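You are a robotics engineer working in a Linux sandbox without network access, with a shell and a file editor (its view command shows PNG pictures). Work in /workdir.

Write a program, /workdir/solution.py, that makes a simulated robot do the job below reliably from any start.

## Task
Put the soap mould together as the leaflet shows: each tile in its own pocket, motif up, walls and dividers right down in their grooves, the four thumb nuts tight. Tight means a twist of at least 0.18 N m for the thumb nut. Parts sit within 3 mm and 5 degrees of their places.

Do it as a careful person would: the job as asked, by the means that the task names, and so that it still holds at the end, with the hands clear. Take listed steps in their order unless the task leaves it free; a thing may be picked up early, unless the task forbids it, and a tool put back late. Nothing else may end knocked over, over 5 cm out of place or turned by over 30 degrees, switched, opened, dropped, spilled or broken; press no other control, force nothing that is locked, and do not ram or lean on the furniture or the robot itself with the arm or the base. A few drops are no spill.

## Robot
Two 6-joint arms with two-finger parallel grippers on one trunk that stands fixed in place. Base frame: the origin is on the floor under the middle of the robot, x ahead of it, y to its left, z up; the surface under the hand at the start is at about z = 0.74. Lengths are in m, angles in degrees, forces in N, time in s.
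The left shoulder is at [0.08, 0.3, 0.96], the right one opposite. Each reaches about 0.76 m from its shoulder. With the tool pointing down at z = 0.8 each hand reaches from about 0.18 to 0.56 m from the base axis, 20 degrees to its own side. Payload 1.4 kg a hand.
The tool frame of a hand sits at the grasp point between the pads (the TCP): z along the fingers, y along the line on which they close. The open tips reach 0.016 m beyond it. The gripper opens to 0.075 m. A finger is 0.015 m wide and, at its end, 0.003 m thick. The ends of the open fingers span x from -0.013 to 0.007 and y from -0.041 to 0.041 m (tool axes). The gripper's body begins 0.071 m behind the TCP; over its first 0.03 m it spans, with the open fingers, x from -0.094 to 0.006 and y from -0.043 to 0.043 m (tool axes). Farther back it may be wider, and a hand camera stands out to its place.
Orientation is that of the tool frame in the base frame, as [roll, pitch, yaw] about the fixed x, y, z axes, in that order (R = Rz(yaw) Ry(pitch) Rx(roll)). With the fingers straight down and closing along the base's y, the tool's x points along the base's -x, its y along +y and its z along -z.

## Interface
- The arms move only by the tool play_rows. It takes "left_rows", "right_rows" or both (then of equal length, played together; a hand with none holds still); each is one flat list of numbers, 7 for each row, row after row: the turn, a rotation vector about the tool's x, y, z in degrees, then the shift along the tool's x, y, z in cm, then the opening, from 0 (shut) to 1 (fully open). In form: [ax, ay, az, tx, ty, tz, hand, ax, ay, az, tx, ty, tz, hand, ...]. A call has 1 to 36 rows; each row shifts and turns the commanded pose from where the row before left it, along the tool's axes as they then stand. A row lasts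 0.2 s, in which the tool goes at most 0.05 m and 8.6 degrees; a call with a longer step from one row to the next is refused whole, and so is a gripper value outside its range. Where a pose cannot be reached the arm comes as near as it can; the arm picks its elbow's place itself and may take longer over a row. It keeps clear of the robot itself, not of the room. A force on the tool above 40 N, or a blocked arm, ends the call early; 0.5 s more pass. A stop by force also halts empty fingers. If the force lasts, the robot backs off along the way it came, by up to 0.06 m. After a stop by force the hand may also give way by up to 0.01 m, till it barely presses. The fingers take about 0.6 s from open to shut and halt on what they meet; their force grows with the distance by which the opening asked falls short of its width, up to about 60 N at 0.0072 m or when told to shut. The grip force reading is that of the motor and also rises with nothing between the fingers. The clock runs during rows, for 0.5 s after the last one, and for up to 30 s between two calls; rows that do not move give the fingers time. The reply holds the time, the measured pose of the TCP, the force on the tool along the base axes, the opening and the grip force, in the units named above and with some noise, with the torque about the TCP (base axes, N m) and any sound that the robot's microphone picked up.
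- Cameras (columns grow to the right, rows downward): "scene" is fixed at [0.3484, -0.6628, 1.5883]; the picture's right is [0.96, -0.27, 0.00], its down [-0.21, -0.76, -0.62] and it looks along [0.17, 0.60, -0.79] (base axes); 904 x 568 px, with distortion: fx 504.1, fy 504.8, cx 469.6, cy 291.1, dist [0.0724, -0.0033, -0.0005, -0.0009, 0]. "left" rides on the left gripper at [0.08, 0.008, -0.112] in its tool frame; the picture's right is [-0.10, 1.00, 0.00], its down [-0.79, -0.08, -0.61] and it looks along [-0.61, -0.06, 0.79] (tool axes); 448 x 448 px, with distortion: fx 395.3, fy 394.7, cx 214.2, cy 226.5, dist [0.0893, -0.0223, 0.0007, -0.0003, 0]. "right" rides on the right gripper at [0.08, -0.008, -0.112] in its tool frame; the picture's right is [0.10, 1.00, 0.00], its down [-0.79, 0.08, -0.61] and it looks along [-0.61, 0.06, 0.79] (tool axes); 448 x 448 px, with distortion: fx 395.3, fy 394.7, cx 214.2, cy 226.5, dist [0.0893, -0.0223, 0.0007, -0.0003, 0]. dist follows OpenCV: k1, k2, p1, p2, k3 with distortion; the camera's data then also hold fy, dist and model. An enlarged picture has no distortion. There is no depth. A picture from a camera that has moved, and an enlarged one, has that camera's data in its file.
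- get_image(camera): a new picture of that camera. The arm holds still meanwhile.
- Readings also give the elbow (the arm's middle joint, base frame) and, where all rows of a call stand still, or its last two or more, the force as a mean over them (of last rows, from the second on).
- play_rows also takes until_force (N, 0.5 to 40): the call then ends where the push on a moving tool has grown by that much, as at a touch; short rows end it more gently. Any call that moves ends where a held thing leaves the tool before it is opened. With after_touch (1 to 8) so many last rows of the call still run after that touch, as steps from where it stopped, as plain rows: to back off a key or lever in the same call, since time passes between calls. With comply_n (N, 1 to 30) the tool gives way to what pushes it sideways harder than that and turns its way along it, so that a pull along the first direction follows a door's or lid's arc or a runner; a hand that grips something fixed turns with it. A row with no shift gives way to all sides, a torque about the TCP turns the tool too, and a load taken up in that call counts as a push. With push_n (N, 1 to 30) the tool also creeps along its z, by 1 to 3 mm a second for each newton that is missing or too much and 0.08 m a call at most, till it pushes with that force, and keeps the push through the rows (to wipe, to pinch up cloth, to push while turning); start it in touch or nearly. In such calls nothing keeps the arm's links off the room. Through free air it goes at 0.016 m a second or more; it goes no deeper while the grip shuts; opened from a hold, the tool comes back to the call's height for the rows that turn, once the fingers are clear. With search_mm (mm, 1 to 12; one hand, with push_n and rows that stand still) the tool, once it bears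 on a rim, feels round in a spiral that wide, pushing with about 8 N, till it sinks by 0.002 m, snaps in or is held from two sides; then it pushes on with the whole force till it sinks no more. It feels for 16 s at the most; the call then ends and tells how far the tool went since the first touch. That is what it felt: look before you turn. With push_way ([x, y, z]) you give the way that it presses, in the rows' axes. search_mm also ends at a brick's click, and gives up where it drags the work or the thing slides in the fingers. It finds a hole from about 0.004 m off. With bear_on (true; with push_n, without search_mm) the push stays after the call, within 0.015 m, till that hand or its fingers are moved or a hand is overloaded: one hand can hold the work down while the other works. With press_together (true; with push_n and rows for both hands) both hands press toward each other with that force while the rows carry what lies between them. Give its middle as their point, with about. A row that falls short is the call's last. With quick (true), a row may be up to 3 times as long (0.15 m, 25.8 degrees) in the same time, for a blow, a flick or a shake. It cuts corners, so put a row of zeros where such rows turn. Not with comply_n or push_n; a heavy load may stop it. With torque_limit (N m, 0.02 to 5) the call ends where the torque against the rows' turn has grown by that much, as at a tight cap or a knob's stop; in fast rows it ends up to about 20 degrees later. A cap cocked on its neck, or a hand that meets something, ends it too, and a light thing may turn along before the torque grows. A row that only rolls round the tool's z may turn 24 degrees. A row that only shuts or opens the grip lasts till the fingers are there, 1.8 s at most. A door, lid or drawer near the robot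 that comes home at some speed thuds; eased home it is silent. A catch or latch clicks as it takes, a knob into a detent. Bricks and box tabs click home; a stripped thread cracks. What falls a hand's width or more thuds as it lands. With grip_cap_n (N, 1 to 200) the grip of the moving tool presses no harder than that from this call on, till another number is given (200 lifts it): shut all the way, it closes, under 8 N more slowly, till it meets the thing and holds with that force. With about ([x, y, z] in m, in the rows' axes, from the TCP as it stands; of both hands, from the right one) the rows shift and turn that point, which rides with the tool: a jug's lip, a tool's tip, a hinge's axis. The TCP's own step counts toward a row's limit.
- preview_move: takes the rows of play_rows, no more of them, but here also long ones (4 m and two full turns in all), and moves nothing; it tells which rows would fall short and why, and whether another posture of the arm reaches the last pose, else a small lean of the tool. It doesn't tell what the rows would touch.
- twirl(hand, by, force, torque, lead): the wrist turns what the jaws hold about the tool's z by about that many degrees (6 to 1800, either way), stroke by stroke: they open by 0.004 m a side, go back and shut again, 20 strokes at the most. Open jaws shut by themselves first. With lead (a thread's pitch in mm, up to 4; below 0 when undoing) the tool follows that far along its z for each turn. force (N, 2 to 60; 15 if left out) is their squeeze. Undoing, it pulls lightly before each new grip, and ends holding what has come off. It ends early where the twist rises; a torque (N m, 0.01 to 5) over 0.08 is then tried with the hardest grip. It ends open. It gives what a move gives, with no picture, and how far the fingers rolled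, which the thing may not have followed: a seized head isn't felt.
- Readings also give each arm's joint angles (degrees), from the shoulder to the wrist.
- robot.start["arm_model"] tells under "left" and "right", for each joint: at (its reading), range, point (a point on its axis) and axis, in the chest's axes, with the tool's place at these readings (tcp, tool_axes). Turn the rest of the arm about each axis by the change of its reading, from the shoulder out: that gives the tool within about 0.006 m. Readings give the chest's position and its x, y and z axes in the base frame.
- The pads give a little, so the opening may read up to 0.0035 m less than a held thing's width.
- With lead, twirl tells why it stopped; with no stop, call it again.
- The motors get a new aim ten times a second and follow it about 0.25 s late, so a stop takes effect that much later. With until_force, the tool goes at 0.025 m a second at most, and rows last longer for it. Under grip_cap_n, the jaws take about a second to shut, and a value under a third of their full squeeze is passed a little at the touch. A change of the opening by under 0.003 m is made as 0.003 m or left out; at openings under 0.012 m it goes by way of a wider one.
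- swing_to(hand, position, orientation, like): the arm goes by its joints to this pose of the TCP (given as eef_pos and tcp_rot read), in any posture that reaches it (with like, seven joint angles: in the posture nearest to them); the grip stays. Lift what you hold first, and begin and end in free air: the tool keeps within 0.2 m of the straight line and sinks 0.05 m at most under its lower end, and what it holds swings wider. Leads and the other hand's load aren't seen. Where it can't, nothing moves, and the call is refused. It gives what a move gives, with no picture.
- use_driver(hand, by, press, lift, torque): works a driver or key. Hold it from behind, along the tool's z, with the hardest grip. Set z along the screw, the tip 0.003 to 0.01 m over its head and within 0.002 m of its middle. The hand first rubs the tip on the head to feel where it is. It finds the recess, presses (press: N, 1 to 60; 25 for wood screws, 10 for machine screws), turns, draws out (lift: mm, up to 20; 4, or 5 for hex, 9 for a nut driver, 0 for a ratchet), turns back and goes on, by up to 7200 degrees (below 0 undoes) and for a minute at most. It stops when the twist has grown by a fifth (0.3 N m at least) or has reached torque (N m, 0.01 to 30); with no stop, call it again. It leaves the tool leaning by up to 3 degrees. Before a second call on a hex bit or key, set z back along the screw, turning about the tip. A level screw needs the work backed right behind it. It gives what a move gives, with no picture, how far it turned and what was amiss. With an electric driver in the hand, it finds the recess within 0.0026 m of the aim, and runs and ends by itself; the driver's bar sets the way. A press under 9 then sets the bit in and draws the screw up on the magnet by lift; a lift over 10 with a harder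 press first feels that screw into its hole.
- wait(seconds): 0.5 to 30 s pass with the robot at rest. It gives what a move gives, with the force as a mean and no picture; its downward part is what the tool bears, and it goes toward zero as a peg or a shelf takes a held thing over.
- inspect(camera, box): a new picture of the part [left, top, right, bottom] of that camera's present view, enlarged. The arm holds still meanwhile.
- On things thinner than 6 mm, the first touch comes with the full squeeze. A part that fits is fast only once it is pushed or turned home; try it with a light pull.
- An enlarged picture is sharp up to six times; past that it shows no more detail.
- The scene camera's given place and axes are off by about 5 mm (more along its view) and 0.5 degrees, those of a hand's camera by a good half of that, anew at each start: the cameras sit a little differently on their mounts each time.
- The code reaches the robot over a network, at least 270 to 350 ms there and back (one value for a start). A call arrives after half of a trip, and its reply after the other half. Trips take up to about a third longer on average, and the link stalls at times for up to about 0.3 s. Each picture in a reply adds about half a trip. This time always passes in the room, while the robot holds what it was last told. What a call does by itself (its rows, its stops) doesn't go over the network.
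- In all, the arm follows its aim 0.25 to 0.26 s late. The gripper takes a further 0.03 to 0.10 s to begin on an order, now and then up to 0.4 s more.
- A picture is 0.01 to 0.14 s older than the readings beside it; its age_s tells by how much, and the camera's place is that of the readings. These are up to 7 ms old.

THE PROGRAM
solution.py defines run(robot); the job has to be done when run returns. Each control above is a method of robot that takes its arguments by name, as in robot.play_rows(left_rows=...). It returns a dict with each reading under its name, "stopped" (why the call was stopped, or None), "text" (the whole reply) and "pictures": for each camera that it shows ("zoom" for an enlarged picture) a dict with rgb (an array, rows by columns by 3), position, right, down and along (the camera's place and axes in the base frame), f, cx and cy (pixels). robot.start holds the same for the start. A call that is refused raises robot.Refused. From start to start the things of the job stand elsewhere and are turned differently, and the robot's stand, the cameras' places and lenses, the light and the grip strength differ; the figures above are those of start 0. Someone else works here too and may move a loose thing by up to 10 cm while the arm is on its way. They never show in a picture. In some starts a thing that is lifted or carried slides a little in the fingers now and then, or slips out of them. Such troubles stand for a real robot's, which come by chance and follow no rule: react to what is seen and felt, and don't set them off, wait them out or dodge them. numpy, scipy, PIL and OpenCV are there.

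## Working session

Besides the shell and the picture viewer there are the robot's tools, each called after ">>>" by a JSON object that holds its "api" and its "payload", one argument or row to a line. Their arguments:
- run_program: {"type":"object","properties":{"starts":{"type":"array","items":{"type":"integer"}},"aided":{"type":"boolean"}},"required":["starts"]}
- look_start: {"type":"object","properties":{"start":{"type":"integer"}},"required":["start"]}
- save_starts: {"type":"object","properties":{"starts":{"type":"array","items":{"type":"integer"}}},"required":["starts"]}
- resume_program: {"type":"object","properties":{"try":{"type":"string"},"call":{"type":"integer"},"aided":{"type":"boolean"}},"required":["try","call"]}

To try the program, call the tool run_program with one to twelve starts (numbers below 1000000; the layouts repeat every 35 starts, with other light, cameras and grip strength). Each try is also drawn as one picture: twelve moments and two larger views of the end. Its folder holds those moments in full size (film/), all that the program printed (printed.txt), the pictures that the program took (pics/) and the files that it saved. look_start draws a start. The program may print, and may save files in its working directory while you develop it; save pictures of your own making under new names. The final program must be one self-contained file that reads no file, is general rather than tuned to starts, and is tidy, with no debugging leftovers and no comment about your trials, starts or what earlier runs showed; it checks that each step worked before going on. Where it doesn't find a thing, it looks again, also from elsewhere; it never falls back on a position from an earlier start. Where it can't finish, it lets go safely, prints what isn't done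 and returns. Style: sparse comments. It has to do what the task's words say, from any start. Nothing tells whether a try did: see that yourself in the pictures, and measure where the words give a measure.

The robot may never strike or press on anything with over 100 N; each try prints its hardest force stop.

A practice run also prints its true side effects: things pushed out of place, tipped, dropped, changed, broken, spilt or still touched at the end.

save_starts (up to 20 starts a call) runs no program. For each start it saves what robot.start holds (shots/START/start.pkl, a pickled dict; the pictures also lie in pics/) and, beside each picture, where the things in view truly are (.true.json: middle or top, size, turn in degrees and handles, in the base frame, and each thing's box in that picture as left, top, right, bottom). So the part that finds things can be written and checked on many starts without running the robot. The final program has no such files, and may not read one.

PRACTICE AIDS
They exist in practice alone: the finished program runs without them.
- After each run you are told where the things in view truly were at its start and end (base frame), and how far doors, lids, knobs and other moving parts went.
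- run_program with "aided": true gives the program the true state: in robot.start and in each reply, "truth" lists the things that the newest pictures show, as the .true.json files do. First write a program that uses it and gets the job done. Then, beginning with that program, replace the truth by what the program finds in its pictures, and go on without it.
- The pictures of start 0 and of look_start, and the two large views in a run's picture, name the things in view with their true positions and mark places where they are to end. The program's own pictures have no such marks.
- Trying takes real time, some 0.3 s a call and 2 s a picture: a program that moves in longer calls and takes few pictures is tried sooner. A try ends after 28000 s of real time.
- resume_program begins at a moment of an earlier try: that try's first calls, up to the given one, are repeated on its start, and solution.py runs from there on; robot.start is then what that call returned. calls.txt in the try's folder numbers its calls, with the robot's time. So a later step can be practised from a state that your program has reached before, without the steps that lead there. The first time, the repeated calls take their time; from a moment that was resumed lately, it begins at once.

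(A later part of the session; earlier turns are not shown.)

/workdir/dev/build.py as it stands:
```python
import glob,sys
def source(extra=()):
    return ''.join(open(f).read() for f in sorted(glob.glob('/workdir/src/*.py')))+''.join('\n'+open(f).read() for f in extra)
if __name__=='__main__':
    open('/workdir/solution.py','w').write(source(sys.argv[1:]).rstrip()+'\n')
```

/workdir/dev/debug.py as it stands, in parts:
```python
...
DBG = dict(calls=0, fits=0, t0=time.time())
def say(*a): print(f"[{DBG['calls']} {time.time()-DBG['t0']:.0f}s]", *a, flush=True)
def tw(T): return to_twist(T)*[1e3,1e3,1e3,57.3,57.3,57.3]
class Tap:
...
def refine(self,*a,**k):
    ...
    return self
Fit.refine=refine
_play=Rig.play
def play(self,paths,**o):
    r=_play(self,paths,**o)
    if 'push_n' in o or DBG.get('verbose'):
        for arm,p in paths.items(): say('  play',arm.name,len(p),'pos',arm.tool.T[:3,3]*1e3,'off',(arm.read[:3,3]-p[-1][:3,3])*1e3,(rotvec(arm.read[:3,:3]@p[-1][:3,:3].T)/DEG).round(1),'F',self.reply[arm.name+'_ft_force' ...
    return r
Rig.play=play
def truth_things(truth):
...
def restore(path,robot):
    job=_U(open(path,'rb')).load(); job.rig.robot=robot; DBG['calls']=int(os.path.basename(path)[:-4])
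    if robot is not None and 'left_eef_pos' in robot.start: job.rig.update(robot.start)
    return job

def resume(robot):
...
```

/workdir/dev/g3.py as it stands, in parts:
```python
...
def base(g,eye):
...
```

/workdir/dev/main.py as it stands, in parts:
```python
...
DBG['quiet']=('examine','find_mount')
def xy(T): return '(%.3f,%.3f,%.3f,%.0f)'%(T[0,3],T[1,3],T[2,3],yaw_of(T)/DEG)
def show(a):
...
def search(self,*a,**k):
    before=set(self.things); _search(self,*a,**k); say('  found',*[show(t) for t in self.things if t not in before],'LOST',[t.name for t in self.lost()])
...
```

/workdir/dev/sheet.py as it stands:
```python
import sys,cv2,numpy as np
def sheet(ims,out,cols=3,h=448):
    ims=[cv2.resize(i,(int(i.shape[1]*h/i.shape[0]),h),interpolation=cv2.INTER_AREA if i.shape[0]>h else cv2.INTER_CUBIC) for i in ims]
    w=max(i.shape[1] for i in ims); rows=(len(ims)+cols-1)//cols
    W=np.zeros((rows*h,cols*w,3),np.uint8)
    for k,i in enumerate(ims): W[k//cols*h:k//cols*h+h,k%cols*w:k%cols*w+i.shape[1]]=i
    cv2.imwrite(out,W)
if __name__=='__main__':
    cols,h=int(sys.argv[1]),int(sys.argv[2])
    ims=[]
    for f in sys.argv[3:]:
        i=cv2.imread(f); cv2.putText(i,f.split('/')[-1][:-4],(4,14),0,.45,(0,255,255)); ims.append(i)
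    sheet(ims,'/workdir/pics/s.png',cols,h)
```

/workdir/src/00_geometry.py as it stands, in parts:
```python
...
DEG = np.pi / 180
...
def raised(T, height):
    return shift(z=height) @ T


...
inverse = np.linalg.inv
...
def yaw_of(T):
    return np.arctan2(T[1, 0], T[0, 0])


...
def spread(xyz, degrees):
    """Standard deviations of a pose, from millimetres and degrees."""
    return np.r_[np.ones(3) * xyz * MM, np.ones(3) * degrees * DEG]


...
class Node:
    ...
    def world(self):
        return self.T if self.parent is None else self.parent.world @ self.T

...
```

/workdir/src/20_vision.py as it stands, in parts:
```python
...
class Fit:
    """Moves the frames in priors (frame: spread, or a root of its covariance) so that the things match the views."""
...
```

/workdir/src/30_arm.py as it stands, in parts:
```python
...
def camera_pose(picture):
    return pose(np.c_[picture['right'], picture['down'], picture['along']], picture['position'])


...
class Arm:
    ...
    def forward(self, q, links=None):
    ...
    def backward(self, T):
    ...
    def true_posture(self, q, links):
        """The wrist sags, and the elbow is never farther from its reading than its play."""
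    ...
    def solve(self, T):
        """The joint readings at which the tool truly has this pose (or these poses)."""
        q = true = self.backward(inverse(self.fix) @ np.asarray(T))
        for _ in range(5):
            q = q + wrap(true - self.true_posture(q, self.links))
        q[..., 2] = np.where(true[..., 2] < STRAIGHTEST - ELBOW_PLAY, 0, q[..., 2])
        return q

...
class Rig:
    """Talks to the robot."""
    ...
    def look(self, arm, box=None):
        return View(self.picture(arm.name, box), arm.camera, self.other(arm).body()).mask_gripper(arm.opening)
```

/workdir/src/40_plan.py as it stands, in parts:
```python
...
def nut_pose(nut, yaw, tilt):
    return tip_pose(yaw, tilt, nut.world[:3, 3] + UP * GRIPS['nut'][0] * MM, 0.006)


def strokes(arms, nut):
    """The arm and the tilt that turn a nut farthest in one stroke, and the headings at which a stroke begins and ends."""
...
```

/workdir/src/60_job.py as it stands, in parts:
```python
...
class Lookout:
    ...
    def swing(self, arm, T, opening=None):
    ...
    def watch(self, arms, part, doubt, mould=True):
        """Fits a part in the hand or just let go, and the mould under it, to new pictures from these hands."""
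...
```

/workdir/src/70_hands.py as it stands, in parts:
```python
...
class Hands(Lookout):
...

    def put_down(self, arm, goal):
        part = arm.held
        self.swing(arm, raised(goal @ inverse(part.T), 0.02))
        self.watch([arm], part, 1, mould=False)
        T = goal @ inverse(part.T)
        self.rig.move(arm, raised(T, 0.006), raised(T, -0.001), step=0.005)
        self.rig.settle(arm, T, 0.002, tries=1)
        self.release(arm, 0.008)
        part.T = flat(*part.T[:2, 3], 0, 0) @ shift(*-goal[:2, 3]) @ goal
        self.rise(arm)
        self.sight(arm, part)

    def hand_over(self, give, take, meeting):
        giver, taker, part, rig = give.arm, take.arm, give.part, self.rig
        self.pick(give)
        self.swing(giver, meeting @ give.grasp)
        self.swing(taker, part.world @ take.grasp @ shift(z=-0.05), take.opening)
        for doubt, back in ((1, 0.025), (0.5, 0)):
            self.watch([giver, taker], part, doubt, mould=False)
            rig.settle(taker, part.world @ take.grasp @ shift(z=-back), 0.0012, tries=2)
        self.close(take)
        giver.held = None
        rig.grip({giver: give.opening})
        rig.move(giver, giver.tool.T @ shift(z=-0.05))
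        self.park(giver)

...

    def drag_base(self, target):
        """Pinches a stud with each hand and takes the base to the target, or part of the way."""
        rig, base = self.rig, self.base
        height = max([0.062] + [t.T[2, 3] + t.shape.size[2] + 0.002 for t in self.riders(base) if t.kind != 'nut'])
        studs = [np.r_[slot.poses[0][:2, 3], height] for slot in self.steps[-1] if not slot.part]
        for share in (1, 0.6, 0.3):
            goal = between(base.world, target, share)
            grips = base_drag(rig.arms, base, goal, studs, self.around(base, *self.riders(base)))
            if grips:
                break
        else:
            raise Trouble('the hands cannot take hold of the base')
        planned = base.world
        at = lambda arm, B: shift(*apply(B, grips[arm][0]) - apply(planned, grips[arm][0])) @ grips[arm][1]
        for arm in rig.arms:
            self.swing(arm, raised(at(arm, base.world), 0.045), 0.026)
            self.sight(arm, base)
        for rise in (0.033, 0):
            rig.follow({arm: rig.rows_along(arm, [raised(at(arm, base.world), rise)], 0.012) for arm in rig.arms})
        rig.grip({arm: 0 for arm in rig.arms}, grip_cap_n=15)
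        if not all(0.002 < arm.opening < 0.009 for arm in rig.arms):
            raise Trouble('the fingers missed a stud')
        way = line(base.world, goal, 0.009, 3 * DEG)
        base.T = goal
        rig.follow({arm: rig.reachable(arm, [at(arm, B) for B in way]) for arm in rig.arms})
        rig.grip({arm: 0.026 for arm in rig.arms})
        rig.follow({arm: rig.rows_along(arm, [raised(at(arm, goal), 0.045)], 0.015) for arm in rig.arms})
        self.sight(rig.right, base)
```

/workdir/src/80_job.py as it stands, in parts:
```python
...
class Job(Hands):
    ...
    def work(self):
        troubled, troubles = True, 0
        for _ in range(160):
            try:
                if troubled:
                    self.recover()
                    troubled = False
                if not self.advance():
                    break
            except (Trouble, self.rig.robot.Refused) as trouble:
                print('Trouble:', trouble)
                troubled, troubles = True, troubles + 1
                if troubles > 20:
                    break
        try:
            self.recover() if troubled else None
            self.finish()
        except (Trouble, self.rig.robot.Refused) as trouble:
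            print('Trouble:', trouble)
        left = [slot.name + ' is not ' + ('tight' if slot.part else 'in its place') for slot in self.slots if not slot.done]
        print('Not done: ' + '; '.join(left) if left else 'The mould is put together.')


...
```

```bash
cd /workdir && cat > dev/sum.py <<'E'
import sys,re,glob
# one-line digests of runs: python dev/sum.py 031 [start]
for f in sorted(glob.glob(f'/workdir/runs/{sys.argv[1]}_start{sys.argv[2] if len(sys.argv)>2 else "*"}/printed.txt')):
    out=[]; n=0; last=None; rep=0
    def add(s):
        if out and out[-1][0]==s.split('@')[0]: out[-1][1]+=1
        else: out.append([s.split('@')[0],1,s])
    for l in open(f):
        m=re.match(r'\[(\d+) (\d+)s\] (.*)',l)
        if not m:
            if l.startswith(('Traceback','Not done','The mould')) or 'Error' in l: add(l.strip()[:70])
            continue
        c,t,r=m.groups()
        if r.startswith('> place'): w=r.split(); add(''.join(x[0] for x in w[4:-1])+w[2][0].upper()+'#%d'%len(out)); out[-1][2]=out[-1][2].split('#')[0]; out[-1].append(0)
        elif r.strip().startswith('misfit') and out and len(out[-1])>3: out[-1][3]+=1
        elif r.startswith('> ') and r.split()[1] in('put_down','hand_over','slide','drag_base','tighten','search','lose'): add(r.split()[1].replace('put_down','PUT').replace('tighten','T')+(' '+re.sub(r'\(.*','',r[7:]) if 'lose' in r else '')+'@'+c)
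        elif r.startswith('!!'): add('!'+r[6:60]+'@'+c)
        elif r.startswith('STOPPED'): add('q' if 'torque' in r else 'STOP '+r.split(':')[1][:28]+'@'+c)
        elif r.startswith('END'): add(r+' '+t+'s')
    print(f.split('/')[-2],' '.join(o[2]+(str(o[3]) if len(o)>3 else '')+(f'x{o[1]}' if o[1]>1 else '') for o in out)[:int(sys.argv[3]) if len(sys.argv)>3 else 1300],'\n')
E
python dev/sum.py 031
```

```text
031_start0 search@33 drag_base@66 yR4 !place the right arm cannot reach there@98 PUT@99 yR4 oR6 pR7 !place the right arm cannot reach there@172 PUT@173 pR5 !place the right arm cannot reach there@199 PUT@201 pR6 !place the right arm cannot reach there@230 PUT@231 pR4 !place the right arm cannot reach there@254 PUT@256 pR7 !place the right arm cannot reach there@285 PUT@286 pR4 !place the right arm cannot reach there@310 PUT@311 pR5 !place the right arm cannot reach there@336 pR0 !place the right arm cannot reach there@337 pR0 !place the right arm cannot reach there@338 PUT@338 pR3 !place the right arm cannot reach there@359 pR6 tR5 pR6 bR4 lwL7 lwL4 ewL5 ewL5 ldL3 lose base@601 !place the base is not where it should be@601 search@602 ldL5 cdL4 lose base@658 !place the base is not where it should be@658 search@659 cdL2 lose base@680 !place the base is not where it should be@680 search@682 cdL4 !place the cross divider does not sit right@707 search@709 cdL5 slide@744 cdL4 lose base@784 !place the base is not where it should be@784 search@786 cdL5 slide@820 bR6 slide@869 bR5 nL4 T@935 !tighten the left arm cannot reach there@936 search@937 T@943 !tighten the left arm cannot reach there@943 T@943 !tighten the left arm cannot reach there@943 T@943 !tighten the left arm cannot reach there@943 T@9 

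031_start14 search@33 PUT@103 drag_base@110x2 PUT@142 oR4 pR5 tR5 bR4 pL4 PUT@260 yR4 lwL5 lwL4 ewL4 ewL5 ldL1 lose base@419 !place the base is not where it should be@419 search@420 lose nut@427x2 ldL0 lose base@441 !place the base is not where it should be@441 search@442 ldL2 lose base@463 !place the base is not where it should be@463 search@464 PUT@471 lose long divider@478 !put_down the long divider is not where it was@478 search@479 PUT@496x2 hand_over@519 ldR0 lose base@544 !place the base is not where it should be@544 search@547 lose nut@554 ldR0 lose base@559 !place the base is not where it should be@559 search@562 ldR0 lose base@574 !place the base is not where it should be@574 search@577 PUT@584 lose nut@596 !pick the nut is not where it was@596 search@597 PUT@631 lose nut@638 !put_down the nut is not where it was@638 search@639 STOP  the held thing left the too@655 !pick the nut slipped out of the fingers@655 lose nut@655 search@656 PUT@672 lose nut@678 !put_down the nut is not where it was@678 search@679 PUT@695 lose nut@701 !put_down the nut is not where it was@701 search@702 lose nut@710 !pick the nut is not where it was@710 search@711 PUT@726 lose nut@732 !put_down the nut is not where it was@732 search@733 lose nut@741 !pick the nut is not where it was@741 search@742 STOP  the 

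031_start24 search@32 PUT@103x4 oR5 pR8 tR4 bR4 pR4 PUT@267 yR1 lose base@288 !place the base is not where it should be@288 search@289 yR4 lwL5 lwL9 ewL5 ewL4 ldL8 !place the long divider does not go home@477 ldL0 lose base@486 !place the base is not where it should be@486 search@487 ldL0 lose base@499 !place the base is not where it should be@499 search@500 PUT@507 ldL5 cdL4 cdL4 bR5 bR5 nR3 !place the nut is not where it should be@682 nR2 !place the nut is not where it should be@697 nR4 T@716 STOP  the held thing left the too@756 !tighten stopped in row 13 (left hand): the held thing @756 search@757 T@765 q nR4 T@797 q nL5 T@875 q nL4 T@950 The mould is put together. END 19 done; MB 269 cpu 165 3043s 

031_start30 search@33 PUT@93x2 oR6 pR12 !place the pink does not go home@171 pR14 tR5 bR4 PUT@274 pR7 !place the purple does not sit right@307 search@308 slide@315 lose purple@321x2 !slide the purple is not where it was@321 search@322 slide@328 lose purple@334 !slide the purple is not where it was@334 search@335 pL8 !place the purple does not go home@370 pL5 PUT@401 STOP  the held thing left the too@414 !pick the yellow slipped out of the fingers@414 lose yellow@414 search@416 yR9 lwL5 lwL7 ewL0 STOP  the held thing left the too@523 !place the end wall slipped out of the fingers@523 lose end wall@523 search@523 ewL5 ewL4 ldL0 lose base@604 !place the base is not where it should be@604 search@605 lose nut@612 ldL0 lose base@624 !place the base is not where it should be@624 search@625 ldL0 lose base@637 !place the base is not where it should be@637 search@638 lose nut@645x2 PUT@659x3 lose long divider@701 !pick the long divider is not where it was@701 search@702 hand_over@708 ldR1 lose base@740 !place the base is not where it should be@740 search@741 lose nut@748 ldR0 lose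 base@759 !place the base is not where it should be@759 search@760 ldR6 PUT@801 lose nut@808 !put_down the nut is not where it was@808 search@809 PUT@830 cdL5 cdL5 bR4 slide@925 bR7 nL4 T@998 q nR5 T@1073 nL4 T@1154 q nR4 T@1 

031_start6 search@36 lose purple@88 !pick the purple is not where it was@88 search@89 lose pink@95 oR6 lose yellow@164x2 !pick the yellow is not where it was@164 search@165 yR4 tR6 pR6 bR16 !place the blue does not go home@330 bR9 search@354x18 Not done: pink is not in its place; long wall is not in its place; lon END 5 done; MB 281 cpu 498 3119s 

031_start8 search@34 PUT@94x3 drag_base@139x2 PUT@172 yR6 pR5 tR4 PUT@257 bR6 PUT@295 pR4 PUT@332 oR8 lwL14 !place the long wall does not go in@423 lwL13 !place the long wall does not go in@470 lwL4 PUT@501x2 lwL7 ewL5 ewL7 ldL5 cdL9 !place the cross divider does not go home@696 cdL5 cdL5 bR0 lose base@765 !place the base is not where it should be@765 search@766 bR6 slide@798 bR4 nR4 T@864 q nL4 T@945 nR5 T@1017 q nR6 T@1107 !tighten the left arm cannot reach there@1108 T@1108 !tighten the left arm cannot reach there@1108 T@1108 !tighten the left arm cannot reach there@1108 T@1108 !tighten the left arm cannot reach there@1108 T@1108 !tighten the left arm cannot reach there@1108 T@1108 !tighten the left arm cannot reach there@1108 T@1108 !tighten the left arm cannot reach there@1108 T@1108 !tighten the left arm cannot reach there@1108 T@1108 !tighten the left arm cannot reach there@1108 T@1108 !tighten the left arm cannot reach there@1108 T@1108 !tighten the left arm cannot reach there@1108 T@1108 !tighten the left arm cannot reach there@1108 T@1108 !tighten the left arm cannot reach there@1108 T@1108 !tighten the left arm cannot reach there@1108 T@1108 !tighten the left arm cannot reach there@1108 T@1108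 !tighten the left arm cannot reach there@1108 T@1108 !tighten the left arm cannot reach 
```

```bash
cd /workdir && cat > dev/lg.sh <<'E'
#!/bin/bash
# lg.sh run start from to [grep -v pattern]
awk -v a=$3 -v b=$4 '{n=substr($1,2)+0} /^\[/&&n>=a&&n<=b' /workdir/runs/$1_start$2/printed.txt | grep -v "${5:-zzzz}" | sed 's/  */ /g; s/\[ /[/g; s/-0\. /0 /g; s/0\. /0 /g' | cut -c1-${W:-170}
E
chmod +x dev/lg.sh; dev/lg.sh 031 0 66 200 ' fit '; dev/lg.sh 031 0 925 944 ' fit '; dev/lg.sh 031 8 1085 1108 ' fit ' | head -14
```

```text
[66 154s] found rack(0.600,0.328,0.740,-95) long divider(0.560,0.331,0.746,-95) cross divider(0.600,0.328,0.746,-95) cross divider(0.640,0.325,0.746,-95) orange(0.475,-0.
[66 154s] > arrange
[66 155s] > drag_base (0.459,0.016,0.740,-89)
[77 176s] > pick right yellow(0.354,-0.404,0.740,-154) cost 2.3 lean 0 tilt 20 at 5 open 68
[88 188s] > place right slot yellow (0.000,0.038,0.015,-90)
[92 197s] misfit [0.7 -0.2 19.2 -0.1 0.4 -0.6] xy 0.9 z 18.8..19.5
[94 200s] misfit [-1.6 0.2 2.4 -0.2 5. -0.2] xy 1.8 z -0.7..5.6
[96 204s] misfit [-2.4 -0.5 5.4 0.4 2.6 0.1] xy 2.5 z 3.6..7.2
[98 211s] misfit [-1.9 -3.5 6.5 -1.4 3.9 0.2] xy 3.6 z 3.5..9.4
[98 211s] !! in place the right arm cannot reach there
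[98 211s] > recover
[99 213s] > put_down right (0.356,-0.369,0.740,175)
[105 223s] > pick right yellow(0.357,-0.368,0.740,175) cost 1.9 lean 0 tilt 15 at 3 open 68
[111 229s] > place right slot yellow (0.000,0.038,0.015,-90)
[115 239s] misfit [0.4 0.8 13.6 0.2 0.1 -0.3] xy 1.0 z 13.4..13.7
[117 244s] misfit [-0.1 -0.3 1.5 0.1 1. -0.1] xy 0.4 z 0.9..2.2
[119 247s] misfit [-0.5 -0.7 -0.4 0 0.2 0 ] xy 0.7 z -0.5..-0.3
[122 251s] misfit [-0.6 -0.6 -0.6 0 0.1 0 ] xy 0.6 z -0.7..-0.5
[122 251s] > pick right orange(0.472,-0.377,0.740,98) cost 1.6 lean 0 tilt 5 at 1 open 68
[131 263s] > place right slot orange (0.000,-0.038,0.015,-90)
[135 272s] misfit [0.7 1.3 9.8 0.3 0.1 0.3] xy 1.5 z 9.7..10.0
[137 275s] misfit [1. -1.3 13.7 0.1 -1.2 -0.2] xy 1.4 z 12.9..14.5
[139 279s] misfit [-0.1 1.2 3.5 -0.2 0 0.3] xy 1.3 z 3.4..3.6
[141 284s] misfit [0 1.1 1.3 -0.3 -0.1 0 ] xy 1.1 z 1.1..1.5
[143 287s] misfit [0.1 1.1 0.3 -0.2 -0.2 0 ] xy 1.1 z 0.1..0.6
[146 291s] misfit [-0.4 0.5 -0.8 -0.1 0.3 0 ] xy 0.5 z -1.0..-0.5
[146 291s] > pick right pink(0.433,-0.264,0.740,179) cost 2.8 lean 0 tilt 25 at 6 open 68
[156 302s] > place right slot pink (-0.057,0.038,0.015,-90)
[160 310s] misfit [1.9 0.8 12.7 0.3 0 -0.4] xy 2.1 z 12.5..12.8
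[162 313s] misfit [3. 1.8 5.2 0.3 0.8 -0.2] xy 3.1 z 4.6..5.8
[164 316s] misfit [-4.1 -3.2 16.3 -0.2 -0.9 0.2] xy 4.2 z 15.7..17.0
[166 320s] misfit [2.1 1.9 4.6 -0.2 0.4 -0.2] xy 2.1 z 4.3..4.9
[168 325s] misfit [-2. -0.2 1.3 0.2 2.5 -0.1] xy 2.1 z -0.3..3.0
[170 328s] misfit [-2.2 -0.2 2.8 0.3 1.1 0.2] xy 2.3 z 2.0..3.6
[171 333s] play right 16 pos [492.72 70.38 776.73] off [1.38 0.72 -2.09] [0 0 0.4] F [1.2, 2.3, 9.4] w 48.7
[172 334s] misfit [-2.3 -0.4 1.6 0 4. 0.4] xy 2.6 z -0.8..4.1
[172 334s] !! in place the right arm cannot reach there
[172 334s] > recover
[173 336s] > put_down right (0.488,-0.274,0.740,-167)
[180 348s] > pick right pink(0.487,-0.274,0.740,-167) cost 2.7 lean 0 tilt 25 at 6 open 68
[187 354s] > place right slot pink (-0.057,0.038,0.015,-90)
[191 362s] misfit [0.5 0.4 12.4 0.2 0 -0.4] xy 0.7 z 12.3..12.4
[193 366s] misfit [1.6 -0.2 5.3 0.1 1.1 -0.3] xy 1.7 z 4.6..6.0
[195 371s] misfit [-1.2 -0.7 3.5 0.1 0.4 0 ] xy 1.2 z 3.2..3.8
[197 378s] misfit [-2.2 0.5 1.4 0 3.2 -0.1] xy 2.3 z -0.6..3.3
[199 381s] misfit [-2.5 0.5 2.2 0.4 3.8 0 ] xy 2.6 z -0.3..4.7
[199 382s] !! in place the right arm cannot reach there
[199 382s] > recover
[925 2010s] misfit [0.1 0.6 12.5 -0.3 -0.2 -0.2] xy 0.6 z 12.5..12.5
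[928 2018s] misfit [0.3 0 -0.7 0.2 0 0 ] xy 0.3 z -0.7..-0.7
[931 2030s] misfit [-0.2 0.4 -1.4 0.4 0 0 ] xy 0.4 z -1.4..-1.4
[935 2038s] misfit [-0.8 -0.7 -0.7 -0.9 1.4 0 ] xy 0.8 z -0.7..-0.7
[935 2038s] > tighten slot nut
[936 2041s] !! in tighten the left arm cannot reach there
[936 2041s] > recover
[937 2042s] > search
[943 2054s] found LOST []
[943 2054s] > tighten slot nut
[943 2054s] !! in tighten the left arm cannot reach there
[943 2054s] > recover
[943 2054s] > tighten slot nut
[943 2054s] !! in tighten the left arm cannot reach there
[943 2054s] > recover
[943 2054s] > tighten slot nut
[943 2054s] !! in tighten the left arm cannot reach there
[943 2054s] > recover
[943 2054s] > tighten slot nut
[943 2054s] !! in tighten the left arm cannot reach there
[943 2054s] > recover
[944 2056s] END 15 done; MB 221 cpu 155
[1091 2864s] misfit [-3.3 -0.5 10.1 -0.2 0.4 -0.1] xy 3.3 z 10.1..10.1
[1094 2869s] misfit [-2. 1. 8.4 -0.2 0.1 0 ] xy 2.0 z 8.4..8.4
[1097 2874s] misfit [1.4 -1.4 14.4 0.3 0 0 ] xy 1.4 z 14.4..14.4
[1100 2883s] misfit [1.8 -0.3 2.6 0.1 -0.5 0.1] xy 1.8 z 2.6..2.6
[1103 2893s] misfit [2.4 -0.9 -1.1 0.1 0.6 0.1] xy 2.4 z -1.1..-1.1
[1107 2902s] misfit [-0.3 -0.7 -0.3 0 1. 0 ] xy 0.7 z -0.3..-0.3
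[1107 2902s] > tighten slot nut
[1108 2906s] !! in tighten the left arm cannot reach there
[1108 2906s] > recover
[1108 2906s] > tighten slot nut
[1108 2906s] !! in tighten the left arm cannot reach there
[1108 2906s] > recover
[1108 2906s] > tighten slot nut
[1108 2906s] !! in tighten the left arm cannot reach there
```

```bash
cd /workdir && cat > dev/ck.py <<'E'
from core import *
exec(open('/workdir/dev/debug.py').read().replace('Fit.refine=refine','').replace('Rig.play=play',''))
def ck(run,start,n): return restore(f'/workdir/runs/{run}_start{start}/ck/{n}.pkl',None)
def xy(T): return '(%.3f,%.3f,%.3f,%.0f)'%(T[0,3],T[1,3],T[2,3],yaw_of(T)/DEG)
E
cd dev; python - <<'E'
from ck import *
j=ck('031',0,156); arm=j.rig.right; part=arm.held; s=[s for s in j.slots if s.name=='pink'][0]
for h in (0,.01,.02):
    T=raised(j.base.world@s.poses[1]@inverse(part.T),h); q=arm.solve(T); print(q/DEG,arm.true_posture(q,arm.links)/DEG,(arm.forward(q)[:3,3]-T[:3,3])*1e3)
j=ck('031',0,935); nut=[s.part for s in j.steps[-1] if s.part][0]; arm,tilt,a,b=strokes(j.rig.arms,nut); print(xy(nut.world),arm.name,tilt/DEG,a/DEG,b/DEG)
for h in (0,.015,.03): print(arm.solve(raised(nut_pose(nut,a,tilt),h))/DEG)
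E
./lg.sh 031 0 156 172
```

```text
[ 42.26  67.35  45.2   45.61 103.23  39.58] [ 42.68  72.16  36.7   51.38 105.77  37.34] [-2.86  2.86  7.5 ]
[ 42.25  66.88  43.81  47.48 103.22  39.57] [ 42.68  71.72  35.31  53.22 105.77  37.34] [-2.58  2.97  7.7 ]
[ 42.23  66.57  42.07  49.52 103.22  39.56] [ 42.68  71.45  33.57  55.23 105.77  37.34] [-2.23  3.14  7.92]
(0.545,0.124,0.826,172) left 14.999999999999998 76.07981251169538 -115.92018748830465
[ 21.74  65.18  32.16  81.29 104.63  97.8 ]
[ 21.72  72.51   0.    92.36 104.63  97.77]
[ 21.73  70.89   0.    93.98 104.63  97.78]
[156 302s] > place right slot pink (-0.057,0.038,0.015,-90)
[158 308s] fit watch 0.88/487 pink 0.94/119 [-0.4 0.1 0.5 0 -1. 0.2]|base 0.89/234 [3.2 -2.1 0 0 0 -0.2] [-0.8 0.8 -0.5 0.1 0.3 -0.1]
[160 310s] fit watch 0.86/466 pink 0.93/118 [0 0 0 0 0 0.]|base 0.91/218 [-1. 1.3 0 0 0 0 ] [0.4 -0.3 0 0 -0.1 0 ]
[160 310s] misfit [1.9 0.8 12.7 0.3 0 -0.4] xy 2.1 z 12.5..12.8
[162 313s] fit watch 0.84/406 pink 0.88/97 [1.2 -0.1 0.1 0.1 1.1 0 ]|base 0.92/180 [-0.4 0.6 0 0 0 0.1] [1. -0.1 1.8 0.1 0.1 -0.1]
[162 313s] misfit [3. 1.8 5.2 0.3 0.8 -0.2] xy 3.1 z 4.6..5.8
[164 316s] fit watch 0.88/481 pink 0.94/118 [-1.1 0 -0.1 -0.1 -1.2 0 ]|base 0.91/234 [1.5 -1.6 0 0 0 0 ] [-1.3 0.4 -1.8 0 -0.1 0 ]
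[164 316s] misfit [-4.1 -3.2 16.3 -0.2 -0.9 0.2] xy 4.2 z 15.7..17.0
[166 320s] fit watch 0.84/424 pink 0.92/98 [1.2 0 -0.1 0.1 0 -0.1]|base 0.91/197 [-1.4 1.2 0 0 0 -0.1] [0 -0.3 -0.6 -0.1 -0.1 0.1]
[166 320s] misfit [2.1 1.9 4.6 -0.2 0.4 -0.2] xy 2.1 z 4.3..4.9
[168 325s] fit watch 0.84/473 pink 0.88/97 [-0.7 0 1.4 0.1 2.5 0 ]|base 0.90/252 [0.3 -0.5 0 0 0 0.1] [0 0.1 0.2 0.1 0.1 0 ]
[168 325s] misfit [-2. -0.2 1.3 0.2 2.5 -0.1] xy 2.1 z -0.3..3.0
[170 328s] fit watch 0.86/467 pink 0.87/99 [-0.2 0 0.3 0 0.7 0 ]|base 0.94/246 [1.2 -1.2 0 0 0 0 ] [-0.5 0.3 -0.3 0 -0.1 0 ]
[170 328s] misfit [-2.2 -0.2 2.8 0.3 1.1 0.2] xy 2.3 z 2.0..3.6
[171 333s] play right 16 pos [492.72 70.38 776.73] off [1.38 0.72 -2.09] [0 0 0.4] F [1.2, 2.3, 9.4] w 48.7
[172 334s] fit watch 0.85/466 pink 0.88/98 [-0.7 0 0.6 -0.1 4.1 -0.1]|base 0.92/246 [0 -0.5 0 0 0 -0.1] [-0.3 0 -0.3 0.1 0 0 ]
[172 334s] misfit [-2.3 -0.4 1.6 0 4. 0.4] xy 2.6 z -0.8..4.1
[172 334s] !! in place the right arm cannot reach there
[172 334s] > recover
```

```bash
cd /workdir && cat > dev/o.py <<'E'
DBG['quiet']=('run','true_pose')
def run(robot):
    robot=Tap(robot); job=resume(robot); rig=job.rig; arm=rig.right; part=arm.held
    where=job.steps[0][2].poses[1]
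    job.swing(arm,raised(job.base.world@where@inverse(part.T),.025)); job.watch([arm],part,1)
    q0=arm.q.copy(); R0=arm.read.copy(); T0=arm.tool.T.copy(); say(q0/DEG)
    def true_pose():
        fit=Fit([rig.look(arm)],[job.base],{arm.tool:spread(3,.6)},job.things,spacing=3); P=arm.tool.T.copy(); fit.search(count=500).refine(); T=arm.tool.T.copy(); arm.tool.T=P
        return ((T[:3,3]-T0[:3,3])*1e3).round(1),((T[:3,3]-P[:3,3])*1e3).round(1)
    def cycle(tag,dq,n,pre=0):
        path=[arm.forward(q0+pre*np.array([0,1,0,0,0,0])*DEG)]*3*(pre!=0)+[arm.forward(q0+s*dq*DEG) for s in [.5,1,1]+list(np.linspace(1,0,n+1)[1:])]
        arm.aim=arm.forward(q0); rig.play({arm:path}); a,b=true_pose()
        say(tag,pre,'dq',((arm.q-q0)/DEG).round(1),'read',((arm.read[:3,3]-R0[:3,3])*1e3).round(1),'true',a,'play',b)
    for tag,d,n in (('a',[.7,-.6,-1.7,2,1.6,1.5],2),('b',[.7,-1.3,-2,2,1.6,1.5],2),('c',[.7,-1.3,-2,2,1.6,1.5],6),('d',[.7,-2,2,-2,1.6,1.5],2),('e',[.7,-2,2,-2,1.6,1.5],6),('f',[.7,1.3,-5,4,1.6,1.5],3)):
        for pre in (1,-1,.5,-.5): cycle(tag,np.array(d),n,pre)
    print(' '*2100+'.')
E
python dev/build.py dev/debug.py dev/main.py dev/o.py
```

```text
(no output)
```

>>> {"api": "resume_program", "payload": {
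  "try": "031_start0",
  "call": 156
}}

```text
start 0: the program ran to its end; ended at 413 s after 50 calls; force stops 0; side effects: sm tile pink is still touched; picture: runs/032_start0/film.png
truly, at the start (base frame, m): mould base middle [0.473, 0.01, 0.786], turned -91.0 degrees; pink motif tile middle [0.427, -0.271, 0.747], turned -91.0 degrees; yellow motif tile middle [0.348, -0.412, 0.747], turned 116.0 degrees; teal motif tile middle [0.441, -0.185, 0.747], turned 20.0 degrees; purple motif tile middle [0.351, -0.167, 0.747], turned -99.0 degrees; orange motif tile middle [0.467, -0.384, 0.747], turned -172.0 degrees; blue motif tile middle [0.33, -0.288, 0.747], turned -3.0 degrees; long wall middle [0.342, 0.332, 0.765], turned -92.0 degrees; end wall middle [0.45, 0.329, 0.765], turned 86.0 degrees; cross divider middle [0.592, 0.322, 0.771], turned -95.0 degrees; clamp bar middle [0.564, -0.263, 0.745], turned -89.0 degrees; long wall middle [0.399, 0.298, 0.765], turned 87.0 degrees; end wall middle [0.494, 0.348, 0.765], turned -97.0 degrees; cross divider middle [0.632, 0.319, 0.771], turned -95.0 degrees; clamp bar middle [0.672, -0.072, 0.745], turned 79.0 degrees; long divider middle [0.553, 0.325, 0.771], turned -95.0 degrees
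truly, at the end (base frame, m): mould base middle [0.46, 0.01, 0.786], turned -87.0 degrees; pink motif tile middle [0.498, 0.072, 0.789], turned -88.0 degrees; yellow motif tile middle [0.499, 0.013, 0.762], turned 93.0 degrees; teal motif tile middle [0.441, -0.185, 0.747], turned 20.0 degrees; purple motif tile middle [0.351, -0.167, 0.747], turned -99.0 degrees; orange motif tile middle [0.421, 0.008, 0.762], turned -88.0 degrees; blue motif tile middle [0.33, -0.288, 0.747], turned -3.0 degrees; long wall middle [0.342, 0.332, 0.765], turned -92.0 degrees; end wall middle [0.45, 0.329, 0.765], turned 86.0 degrees; cross divider middle [0.592, 0.322, 0.771], turned -95.0 degrees; clamp bar middle [0.564, -0.263, 0.745], turned -89.0 degrees; long wall middle [0.399, 0.298, 0.765], turned 87.0 degrees; end wall middle [0.494, 0.348, 0.765], turned -97.0 degrees; cross divider middle [0.632, 0.319, 0.771], turned -95.0 degrees; clamp bar middle [0.672, -0.072, 0.745], turned 79.0 degrees; long divider middle [0.553, 0.325, 0.771], turned -95.0 degrees
 1. ] true [3.1 3.8 2.6] play [1.7 2.  1.9]
[202 250s] f -1 dq [ 0.2  1.6 -2.9  1.9  0.6  0.6] read [ 0.5  1.5 -1.7] true [-0.4  0.9 -3.3] play [-0.3  0.1 -1.5]
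[204 253s] f 0.5 dq [ 0.1  1.7 -3.1  1.8  0.4  0.6] read [ 1.   2.3 -1.3] true [ 0.7  1.6 -1.9] play [ 0.5 -0.  -0.4]
[206 256s] f -0.5 dq [ 0.2  1.9 -3.2  2.   0.5  0.4] read [ 0.3  1.8 -2.6] true [-0.4  1.3 -3.7] play [ 0.   0.2 -1. ]
                                                                                                                                                                                                                                                                                                                                                                                                                                                                                                                                                                                                                                                                                                                                                                                                                                                                                                                                                                                                                                                                                                                                                                                                                                                                                                                                                                                                                                                                                                                                                                                                                                                                                                                                                                                                                                                                                                                                                                                                                                                                                                                                                                                    .
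```

```bash
cd /workdir && dev/lg.sh 032 0 0 999
```

```text
[156 179s] resumed /workdir/runs/031_start0/ck/156.pkl
[158 184s] fit watch 0.86/528 pink 0.93/118 [-0.4 0.1 0.5 0 -1. 0.2]|base 0.88/269 [3.3 -2.4 0 0 0 -0.1] [-0.8 0.8 -0.3 0.1 0.2 0 ]
[158 184s] [42.1 65.7 42. 50.2 103.1 39.2]
[160 187s] a 1 dq [0.1 0.7 -1.2 0.8 0.4 0.6] read [0 1.4 -0.8] true [0.1 1.9 -0.2] play [0.4 0.7 0.7]
[162 190s] a -1 dq [0.2 0.6 -0.9 0.7 0.5 0.5] read [-0.7 1.2 -1.1] true [-1.1 1.2 -0.9] play [-0.2 0.2 0.2]
[164 192s] a 0.5 dq [0.2 1. -1.8 1.2 0.5 0.6] read [0 1.9 -1. ] true [-0.3 1.6 -0.7] play [0.1 0.1 0.4]
[166 195s] a -0.5 dq [0 0.6 -0.8 0.6 0.2 0.7] read [-0.2 0.5 -1.8] true [-0.4 0.1 -2.5] play [0 -0.2 -0.7]
[168 198s] b 1 dq [0.1 0.6 -1.1 0.7 0.3 0.4] read [0.3 1.2 -0.4] true [-0.1 1.1 -0.2] play [-0.2 0.1 0.3]
[170 201s] b -1 dq [0.1 0.7 -1.4 0.6 0.3 0.4] read [0.9 2.3 0.5] true [0.7 2.3 0.6] play [0.1 0.3 0.2]
[172 204s] b 0.5 dq [0.1 1.1 -2.6 1.6 0.3 0.5] read [1.3 2. 1.7] true [0.6 1.8 1.4] play [-0.1 0.3 -0.1]
[174 206s] b -0.5 dq [0.1 0.6 -1.3 0.8 0.4 0.6] read [0.5 2. 0.6] true [-0.2 1.7 0.3] play [-0.4 -0.1 -0.1]
[176 210s] c 1 dq [0.1 0.8 -0.9 0.5 0.3 0.6] read [-0.5 1. -2.7] true [0.3 1.7 -1.6] play [1. 1. 1.1]
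[178 213s] c -1 dq [0.2 1. -1.8 1. 0.4 0.6] read [0.5 2.8 -0.5] true [0.5 3.2 0.1] play [0.4 0.8 0.7]
[180 217s] c 0.5 dq [0.2 1.6 -3.2 1.7 0.4 0.6] read [1.9 3.6 1. ] true [1.5 3.7 1.2] play [0.3 0.7 0.5]
[182 220s] c -0.5 dq [0.1 0.7 -1.5 1. 0.3 0.6] read [0.6 1.6 1.2] true [0.4 1.6 1.4] play [0.1 0.2 0.3]
[184 222s] d 1 dq [0.2 0.7 -1.3 0.4 0.5 0.4] read [1.4 3. 0.6] true [1.1 3.1 0.9] play [0 0.4 0.5]
[186 225s] d -1 dq [0.1 0.8 -1.6 0.6 0.5 0.5] read [1.9 2.5 0.9] true [1.5 2.7 1. ] play [0 0.5 0.3]
[188 228s] d 0.5 dq [0.1 0.7 -1.3 0.6 0.4 0.6] read [1.1 2.1 0.6] true [0.7 2.1 0.7] play [0 0.3 0.2]
[190 231s] d -0.5 dq [0 1. -1.9 0.7 0.4 0.3] read [2.6 2.1 -0.4] true [2.2 2.1 0.1] play [0.1 0.4 0.7]
[192 234s] e 1 dq [0.1 1.5 -2.7 1.5 0.6 0.6] read [2.2 2.4 -0.2] true [1.3 2. -0.9] play [-0.2 0.1 -0.5]
[194 237s] e -1 dq [0 1.5 -3. 1.5 0.3 0.5] read [2.5 2.6 0.5] true [2.4 3. 1. ] play [0.7 1. 0.8]
[196 241s] e 0.5 dq [0.2 1.5 -3. 1.5 0.7 0.6] read [2.8 3.2 1.3] true [2.3 3.3 1.5] play [0.2 0.7 0.5]
[198 244s] e -0.5 dq [0 1.2 -2.6 1.2 0.4 0.5] read [3.3 2.4 1.5] true [2.9 2.3 1.8] play [0.3 0.4 0.6]
[200 247s] f 1 dq [0.1 1.9 -3.9 2.3 0.5 0.4] read [2.3 2.6 1. ] true [3.1 3.8 2.6] play [1.7 2. 1.9]
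[202 250s] f -1 dq [0.2 1.6 -2.9 1.9 0.6 0.6] read [0.5 1.5 -1.7] true [-0.4 0.9 -3.3] play [-0.3 0.1 -1.5]
[204 253s] f 0.5 dq [0.1 1.7 -3.1 1.8 0.4 0.6] read [1. 2.3 -1.3] true [0.7 1.6 -1.9] play [0.5 0 -0.4]
[206 256s] f -0.5 dq [0.2 1.9 -3.2 2. 0.5 0.4] read [0.3 1.8 -2.6] true [-0.4 1.3 -3.7] play [0 0.2 -1. ]
```

```bash
cd /workdir && cat > dev/o.py <<'E'
DBG['quiet']=('watch',)
DBG['until']=lambda job: sum(s.done for s in job.slots)>=3 or DBG['calls']>170
_p2=Rig.play
def p2(self,paths,**o):
    a={arm:arm.aim for arm in paths}; r=_p2(self,paths,**o)
    for arm,p in paths.items():
        if len(p)>3: say('  cmd',((p[-1]-a[arm])[:3,3]*1e3).round(1),'err',((arm.read-p[-1])[:3,3]*1e3).round(1),'q',(arm.q/DEG).round(1),'qerr',((arm.q-arm.backward(p[-1]))/DEG).round(1),'back',((arm.backward(p[-3])-arm.backward(p[-1]))/DEG).round(1),len(p))
    return r
Rig.play=p2
_pic=Rig.picture
def pic(self,camera,box=None):
    r=self.robot.get_image(camera=camera); say('  creep',(np.array(r[camera+'_eef_pos'])-self.reply[camera+'_eef_pos'])*1e3); return r['pictures'][camera]
Rig.picture=pic
E
python dev/build.py dev/debug.py dev/main.py dev/o.py
```

```text
(no output)
```

>>> {"api": "resume_program", "payload": {
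  "try": "031_start0",
  "call": 156
}}

```text
start 0: the program ran to its end; ended at 335 s after 3 calls; force stops 0; side effects: sm tile pink is still touched; picture: runs/033_start0/film.png
truly, at the start (base frame, m): mould base middle [0.473, 0.01, 0.786], turned -91.0 degrees; pink motif tile middle [0.427, -0.271, 0.747], turned -91.0 degrees; yellow motif tile middle [0.348, -0.412, 0.747], turned 116.0 degrees; teal motif tile middle [0.441, -0.185, 0.747], turned 20.0 degrees; purple motif tile middle [0.351, -0.167, 0.747], turned -99.0 degrees; orange motif tile middle [0.467, -0.384, 0.747], turned -172.0 degrees; blue motif tile middle [0.33, -0.288, 0.747], turned -3.0 degrees; long wall middle [0.342, 0.332, 0.765], turned -92.0 degrees; end wall middle [0.45, 0.329, 0.765], turned 86.0 degrees; cross divider middle [0.592, 0.322, 0.771], turned -95.0 degrees; clamp bar middle [0.564, -0.263, 0.745], turned -89.0 degrees; long wall middle [0.399, 0.298, 0.765], turned 87.0 degrees; end wall middle [0.494, 0.348, 0.765], turned -97.0 degrees; cross divider middle [0.632, 0.319, 0.771], turned -95.0 degrees; clamp bar middle [0.672, -0.072, 0.745], turned 79.0 degrees; long divider middle [0.553, 0.325, 0.771], turned -95.0 degrees
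truly, at the end (base frame, m): mould base middle [0.46, 0.01, 0.786], turned -87.0 degrees; pink motif tile middle [0.496, 0.072, 0.784], turned -87.0 degrees; yellow motif tile middle [0.499, 0.013, 0.762], turned 93.0 degrees; teal motif tile middle [0.441, -0.185, 0.747], turned 20.0 degrees; purple motif tile middle [0.351, -0.167, 0.747], turned -99.0 degrees; orange motif tile middle [0.421, 0.008, 0.762], turned -88.0 degrees; blue motif tile middle [0.33, -0.288, 0.747], turned -3.0 degrees; long wall middle [0.342, 0.332, 0.765], turned -92.0 degrees; end wall middle [0.45, 0.329, 0.765], turned 86.0 degrees; cross divider middle [0.592, 0.322, 0.771], turned -95.0 degrees; clamp bar middle [0.564, -0.263, 0.745], turned -89.0 degrees; long wall middle [0.399, 0.298, 0.765], turned 87.0 degrees; end wall middle [0.494, 0.348, 0.765], turned -97.0 degrees; cross divider middle [0.632, 0.319, 0.771], turned -95.0 degrees; clamp bar middle [0.672, -0.072, 0.745], turned 79.0 degrees; long divider middle [0.553, 0.325, 0.771], turned -95.0 degrees
rm.opening)
                ~~~~~~~~~~~~^^^^^^^^^^^^^^^
  File "solution.py", line 2431, in pic
    r=self.robot.get_image(camera=camera); say('  creep',(np.array(r[camera+'_eef_pos'])-self.reply[camera+'_eef_pos'])*1e3); return r['pictures'][camera]
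                                                                   ~^^^^^^^^^^^^^^^^^^^
KeyError: 'right_eef_pos'
[159 7s] END 2 done; MB 69 cpu 1
                                                                                                                                                                                                                                                                                                                                                                                                                                                                                                                                                                                                                                                                                                                                                                                                                                                                                                                                                                                                                                                                                                                                                                                                                                                                                                                                                                                                                                                                                                                                                                                                                                                                                                                                                                                                                                                                                                                                                                                                                                                                                                                                                                                    .
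```

```bash
cd /workdir && dev/lg.sh 033 0 0 999
```

```text
[156 1s] resumed /workdir/runs/031_start0/ck/156.pkl
[156 1s] > recover
[157 2s] > place right slot pink (-0.057,0.038,0.015,-90)
[158 6s] cmd [71.1 348.4 -26.7] err [-0.4 0 2.5] q [42.3 66. 43.4 48.6 103.3 39.4] qerr [0.1 -0.6 0.8 -0.4 0.1 -0.2] back [0 -6.7 -2.5 6.2 0.1 0 ] 13
[159 7s] END 2 done; MB 69 cpu 1
```

```bash
cd /workdir && python - <<'E'
s=open('dev/o.py').read()
i=s.index('def pic(')
s=s[:i]+'''def pic(self,camera,box=None):
    p=_pic(self,camera,box); arm=self.right; say('  mount',tw(inverse(arm.read)@camera_pose(p)).round(1)[:3],p.get('age_s')); return p
Rig.picture=pic
'''
open('dev/o.py','w').write(s)
E
python dev/build.py dev/debug.py dev/main.py dev/o.py
```

```text
(no output)
```

>>> {"api": "resume_program", "payload": {
  "try": "031_start0",
  "call": 156
}}

```text
start 0: the program ran to its end; ended at 360 s after 20 calls; force stops 0; side effects: none; picture: runs/034_start0/film.png
truly, at the start (base frame, m): mould base middle [0.473, 0.01, 0.786], turned -91.0 degrees; pink motif tile middle [0.427, -0.271, 0.747], turned -91.0 degrees; yellow motif tile middle [0.348, -0.412, 0.747], turned 116.0 degrees; teal motif tile middle [0.441, -0.185, 0.747], turned 20.0 degrees; purple motif tile middle [0.351, -0.167, 0.747], turned -99.0 degrees; orange motif tile middle [0.467, -0.384, 0.747], turned -172.0 degrees; blue motif tile middle [0.33, -0.288, 0.747], turned -3.0 degrees; long wall middle [0.342, 0.332, 0.765], turned -92.0 degrees; end wall middle [0.45, 0.329, 0.765], turned 86.0 degrees; cross divider middle [0.592, 0.322, 0.771], turned -95.0 degrees; clamp bar middle [0.564, -0.263, 0.745], turned -89.0 degrees; long wall middle [0.399,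 0.298, 0.765], turned 87.0 degrees; end wall middle [0.494, 0.348, 0.765], turned -97.0 degrees; cross divider middle [0.632, 0.319, 0.771], turned -95.0 degrees; clamp bar middle [0.672, -0.072, 0.745], turned 79.0 degrees; long divider middle [0.553, 0.325, 0.771], turned -95.0 degrees
truly, at the end (base frame, m): mould base middle [0.46, 0.01, 0.786], turned -87.0 degrees; pink motif tile middle [0.449, -0.283, 0.747], turned -89.0 degrees; yellow motif tile middle [0.499, 0.013, 0.762], turned 93.0 degrees; teal motif tile middle [0.441, -0.185, 0.747], turned 20.0 degrees; purple motif tile middle [0.351, -0.167, 0.747], turned -99.0 degrees; orange motif tile middle [0.421, 0.008, 0.762], turned -88.0 degrees; blue motif tile middle [0.33, -0.288, 0.747], turned -3.0 degrees; long wall middle [0.342, 0.332, 0.765], turned -92.0 degrees; end wall middle [0.45, 0.329, 0.765], turned 86.0 degrees; cross divider middle [0.592, 0.322, 0.771], turned -95.0 degrees; clamp bar middle [0.564, -0.263, 0.745], turned -89.0 degrees; long wall middle [0.399, 0.298, 0.765], turned 87.0 degrees; end wall middle [0.494, 0.348, 0.765], turned -97.0 degrees; cross divider middle [0.632, 0.319, 0.771], turned -95.0 degrees; clamp bar middle [0.672, -0.072, 0.745], turned 79.0 degrees; long divider middle [0.553, 0.325, 0.771], turned -95.0 degrees
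.5  31.1 119.8   5.1  88.    3. ] qerr [ 0.   0.  -0.5  1.1 -0.1  0. ] back [-0.  -1.2 -0.3  1.4 -0.  -0. ] 4
[176 32s]   mount [  78.5   -7.  -113.2] 0.095
[176 33s]  fit sight 0.87/266 pink 0.91/126 [ 1.8  0.1  0.  -0.  -0.  -0.1]|teal 0.80/58 [1.3 0.2 0.  0.  0.  0.6]|bar 0.87/80 [ 0.3 -1.7  0.   0.   0.  -0. ] [-0.8 -0.2 -0.   0.   0.1  0. ]
[176 33s] stop
[176 33s] END 2 done; MB 194 cpu 3
                                                                                                                                                                                                                                                                                                                                                                                                                                                                                                                                                                                                                                                                                                                                                                                                                                                                                                                                                                                                                                                                                                                                                                                                                                                                                                                                                                                                                                                                                                                                                                                                                                                                                                                                                                                                                                                                                                                                                                                                                                                                                  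                                                                                                  .
```

```bash
cd /workdir && dev/lg.sh 034 0 0 999
```

```text
[156 1s] resumed /workdir/runs/031_start0/ck/156.pkl
[156 1s] > recover
[157 2s] > place right slot pink (-0.057,0.038,0.015,-90)
[158 6s] cmd [71.1 348.4 -27.1] err [-0.5 -1.2 1. ] q [42.2 65.5 44.6 47.7 103.3 39.3] qerr [0 -1.1 2. -1.3 0.1 -0.3] back [0 -6.7 -2.5 6.2 0.1 0 ] 13
[159 7s] mount [79.6 -6.7 -111.9] 0.082
[160 8s] cmd [-4.2 -3.5 -7.7] err [-0.9 0.6 -1.1] q [42.6 64. 49.5 44.5 104.4 40.5] qerr [0.2 0.9 -1.7 1.5 0.5 0.7] back [0.7 -0.6 -1.3 1.8 1.6 1.5] 4
[161 9s] mount [79.8 -6.9 -112.6] 0.088
[161 9s] misfit [2.1 0.7 12.4 0.6 -0.2 -0.6] xy 2.4 z 12.0..12.8
[162 11s] cmd [1.8 0.2 -2. ] err [1.2 0.8 2.9] q [42.2 63.3 51.1 42.5 103.4 39.6] qerr [-0.2 -0.3 0.2 -0.2 -0.4 -0.1] back [0.7 -0.6 -1.2 1.8 1.6 1.5] 4
[163 11s] mount [80 -7.5 -112.6] 0.107
[163 12s] misfit [-0.8 -0.5 13.4 -0.6 0.1 0.2] xy 0.9 z 13.1..13.7
[164 14s] cmd [-0.8 0.1 -13.3] err [1.5 -0.3 0.2] q [42.4 64.7 51.3 41.1 104.2 39.9] qerr [0 -0.1 0.3 -0.5 0.3 0.1] back [0 -0.2 -0.3 0.4 0 0 ] 8
[165 14s] mount [79.8 -7. -112.5] 0.093
[165 15s] misfit [-1.2 0 1.3 0.1 3. -0.2] xy 1.3 z -0.6..3.2
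[167 17s] mount [79.7 -7.2 -112.9] 0.107
[167 17s] misfit [-2.3 -0.7 2.4 0.2 2. 0.2] xy 2.5 z 1.1..3.7
[168 21s] play right 16 pos [491.84 69.93 776.58] off [0.19 0.08 -2.14] [-0.2 0 0.2] F [-5.6, -4.5, 7.5] w 48.7
[168 21s] cmd [0.1 0.4 0.6] err [0.2 0.1 -2.1] q [41.4 72.3 35.8 52.7 101. 39.5] qerr [0 0.4 -0.3 0 0.1 -0.3] back [0.1 -0.7 1.4 -0.6 0.1 0.2] 16
[169 23s] mount [80 -7.2 -112.6] 0.083
[169 23s] misfit [-2.5 -0.6 1.8 0.1 4.3 0.2] xy 2.7 z -0.9..4.5
[169 23s] !! in place the right arm cannot reach there
[169 23s] > recover
[170 24s] > put_down right (0.457,-0.276,0.740,-179)
[171 28s] cmd [-49.1 -360 -21.1] err [-3.1 -1. -0.4] q [0.9 31.1 113.9 15.9 87.6 3. ] qerr [-0.3 -0.3 0.7 -0.2 -0.2 0.2] back [0 -6.7 -4.8 11.4 0 0 ] 15
[172 29s] mount [79.9 -7.3 -112.9] 0.098
[173 30s] cmd [3. 2. -15.7] err [-1.2 0.5 0.4] q [1.5 31.1 119.8 5.1 88. 3. ] qerr [0 0 -0.5 1.1 -0.1 0 ] back [0 -1.2 -0.3 1.4 0 0 ] 4
[176 32s] mount [78.5 -7. -113.2] 0.095
[176 33s] fit sight 0.87/266 pink 0.91/126 [1.8 0.1 0 0 0 -0.1]|teal 0.80/58 [1.3 0.2 0 0 0 0.6]|bar 0.87/80 [0.3 -1.7 0 0 0 0 ] [-0.8 -0.2 0 0 0.1 0 ]
[176 33s] stop
[176 33s] END 2 done; MB 194 cpu 3
```

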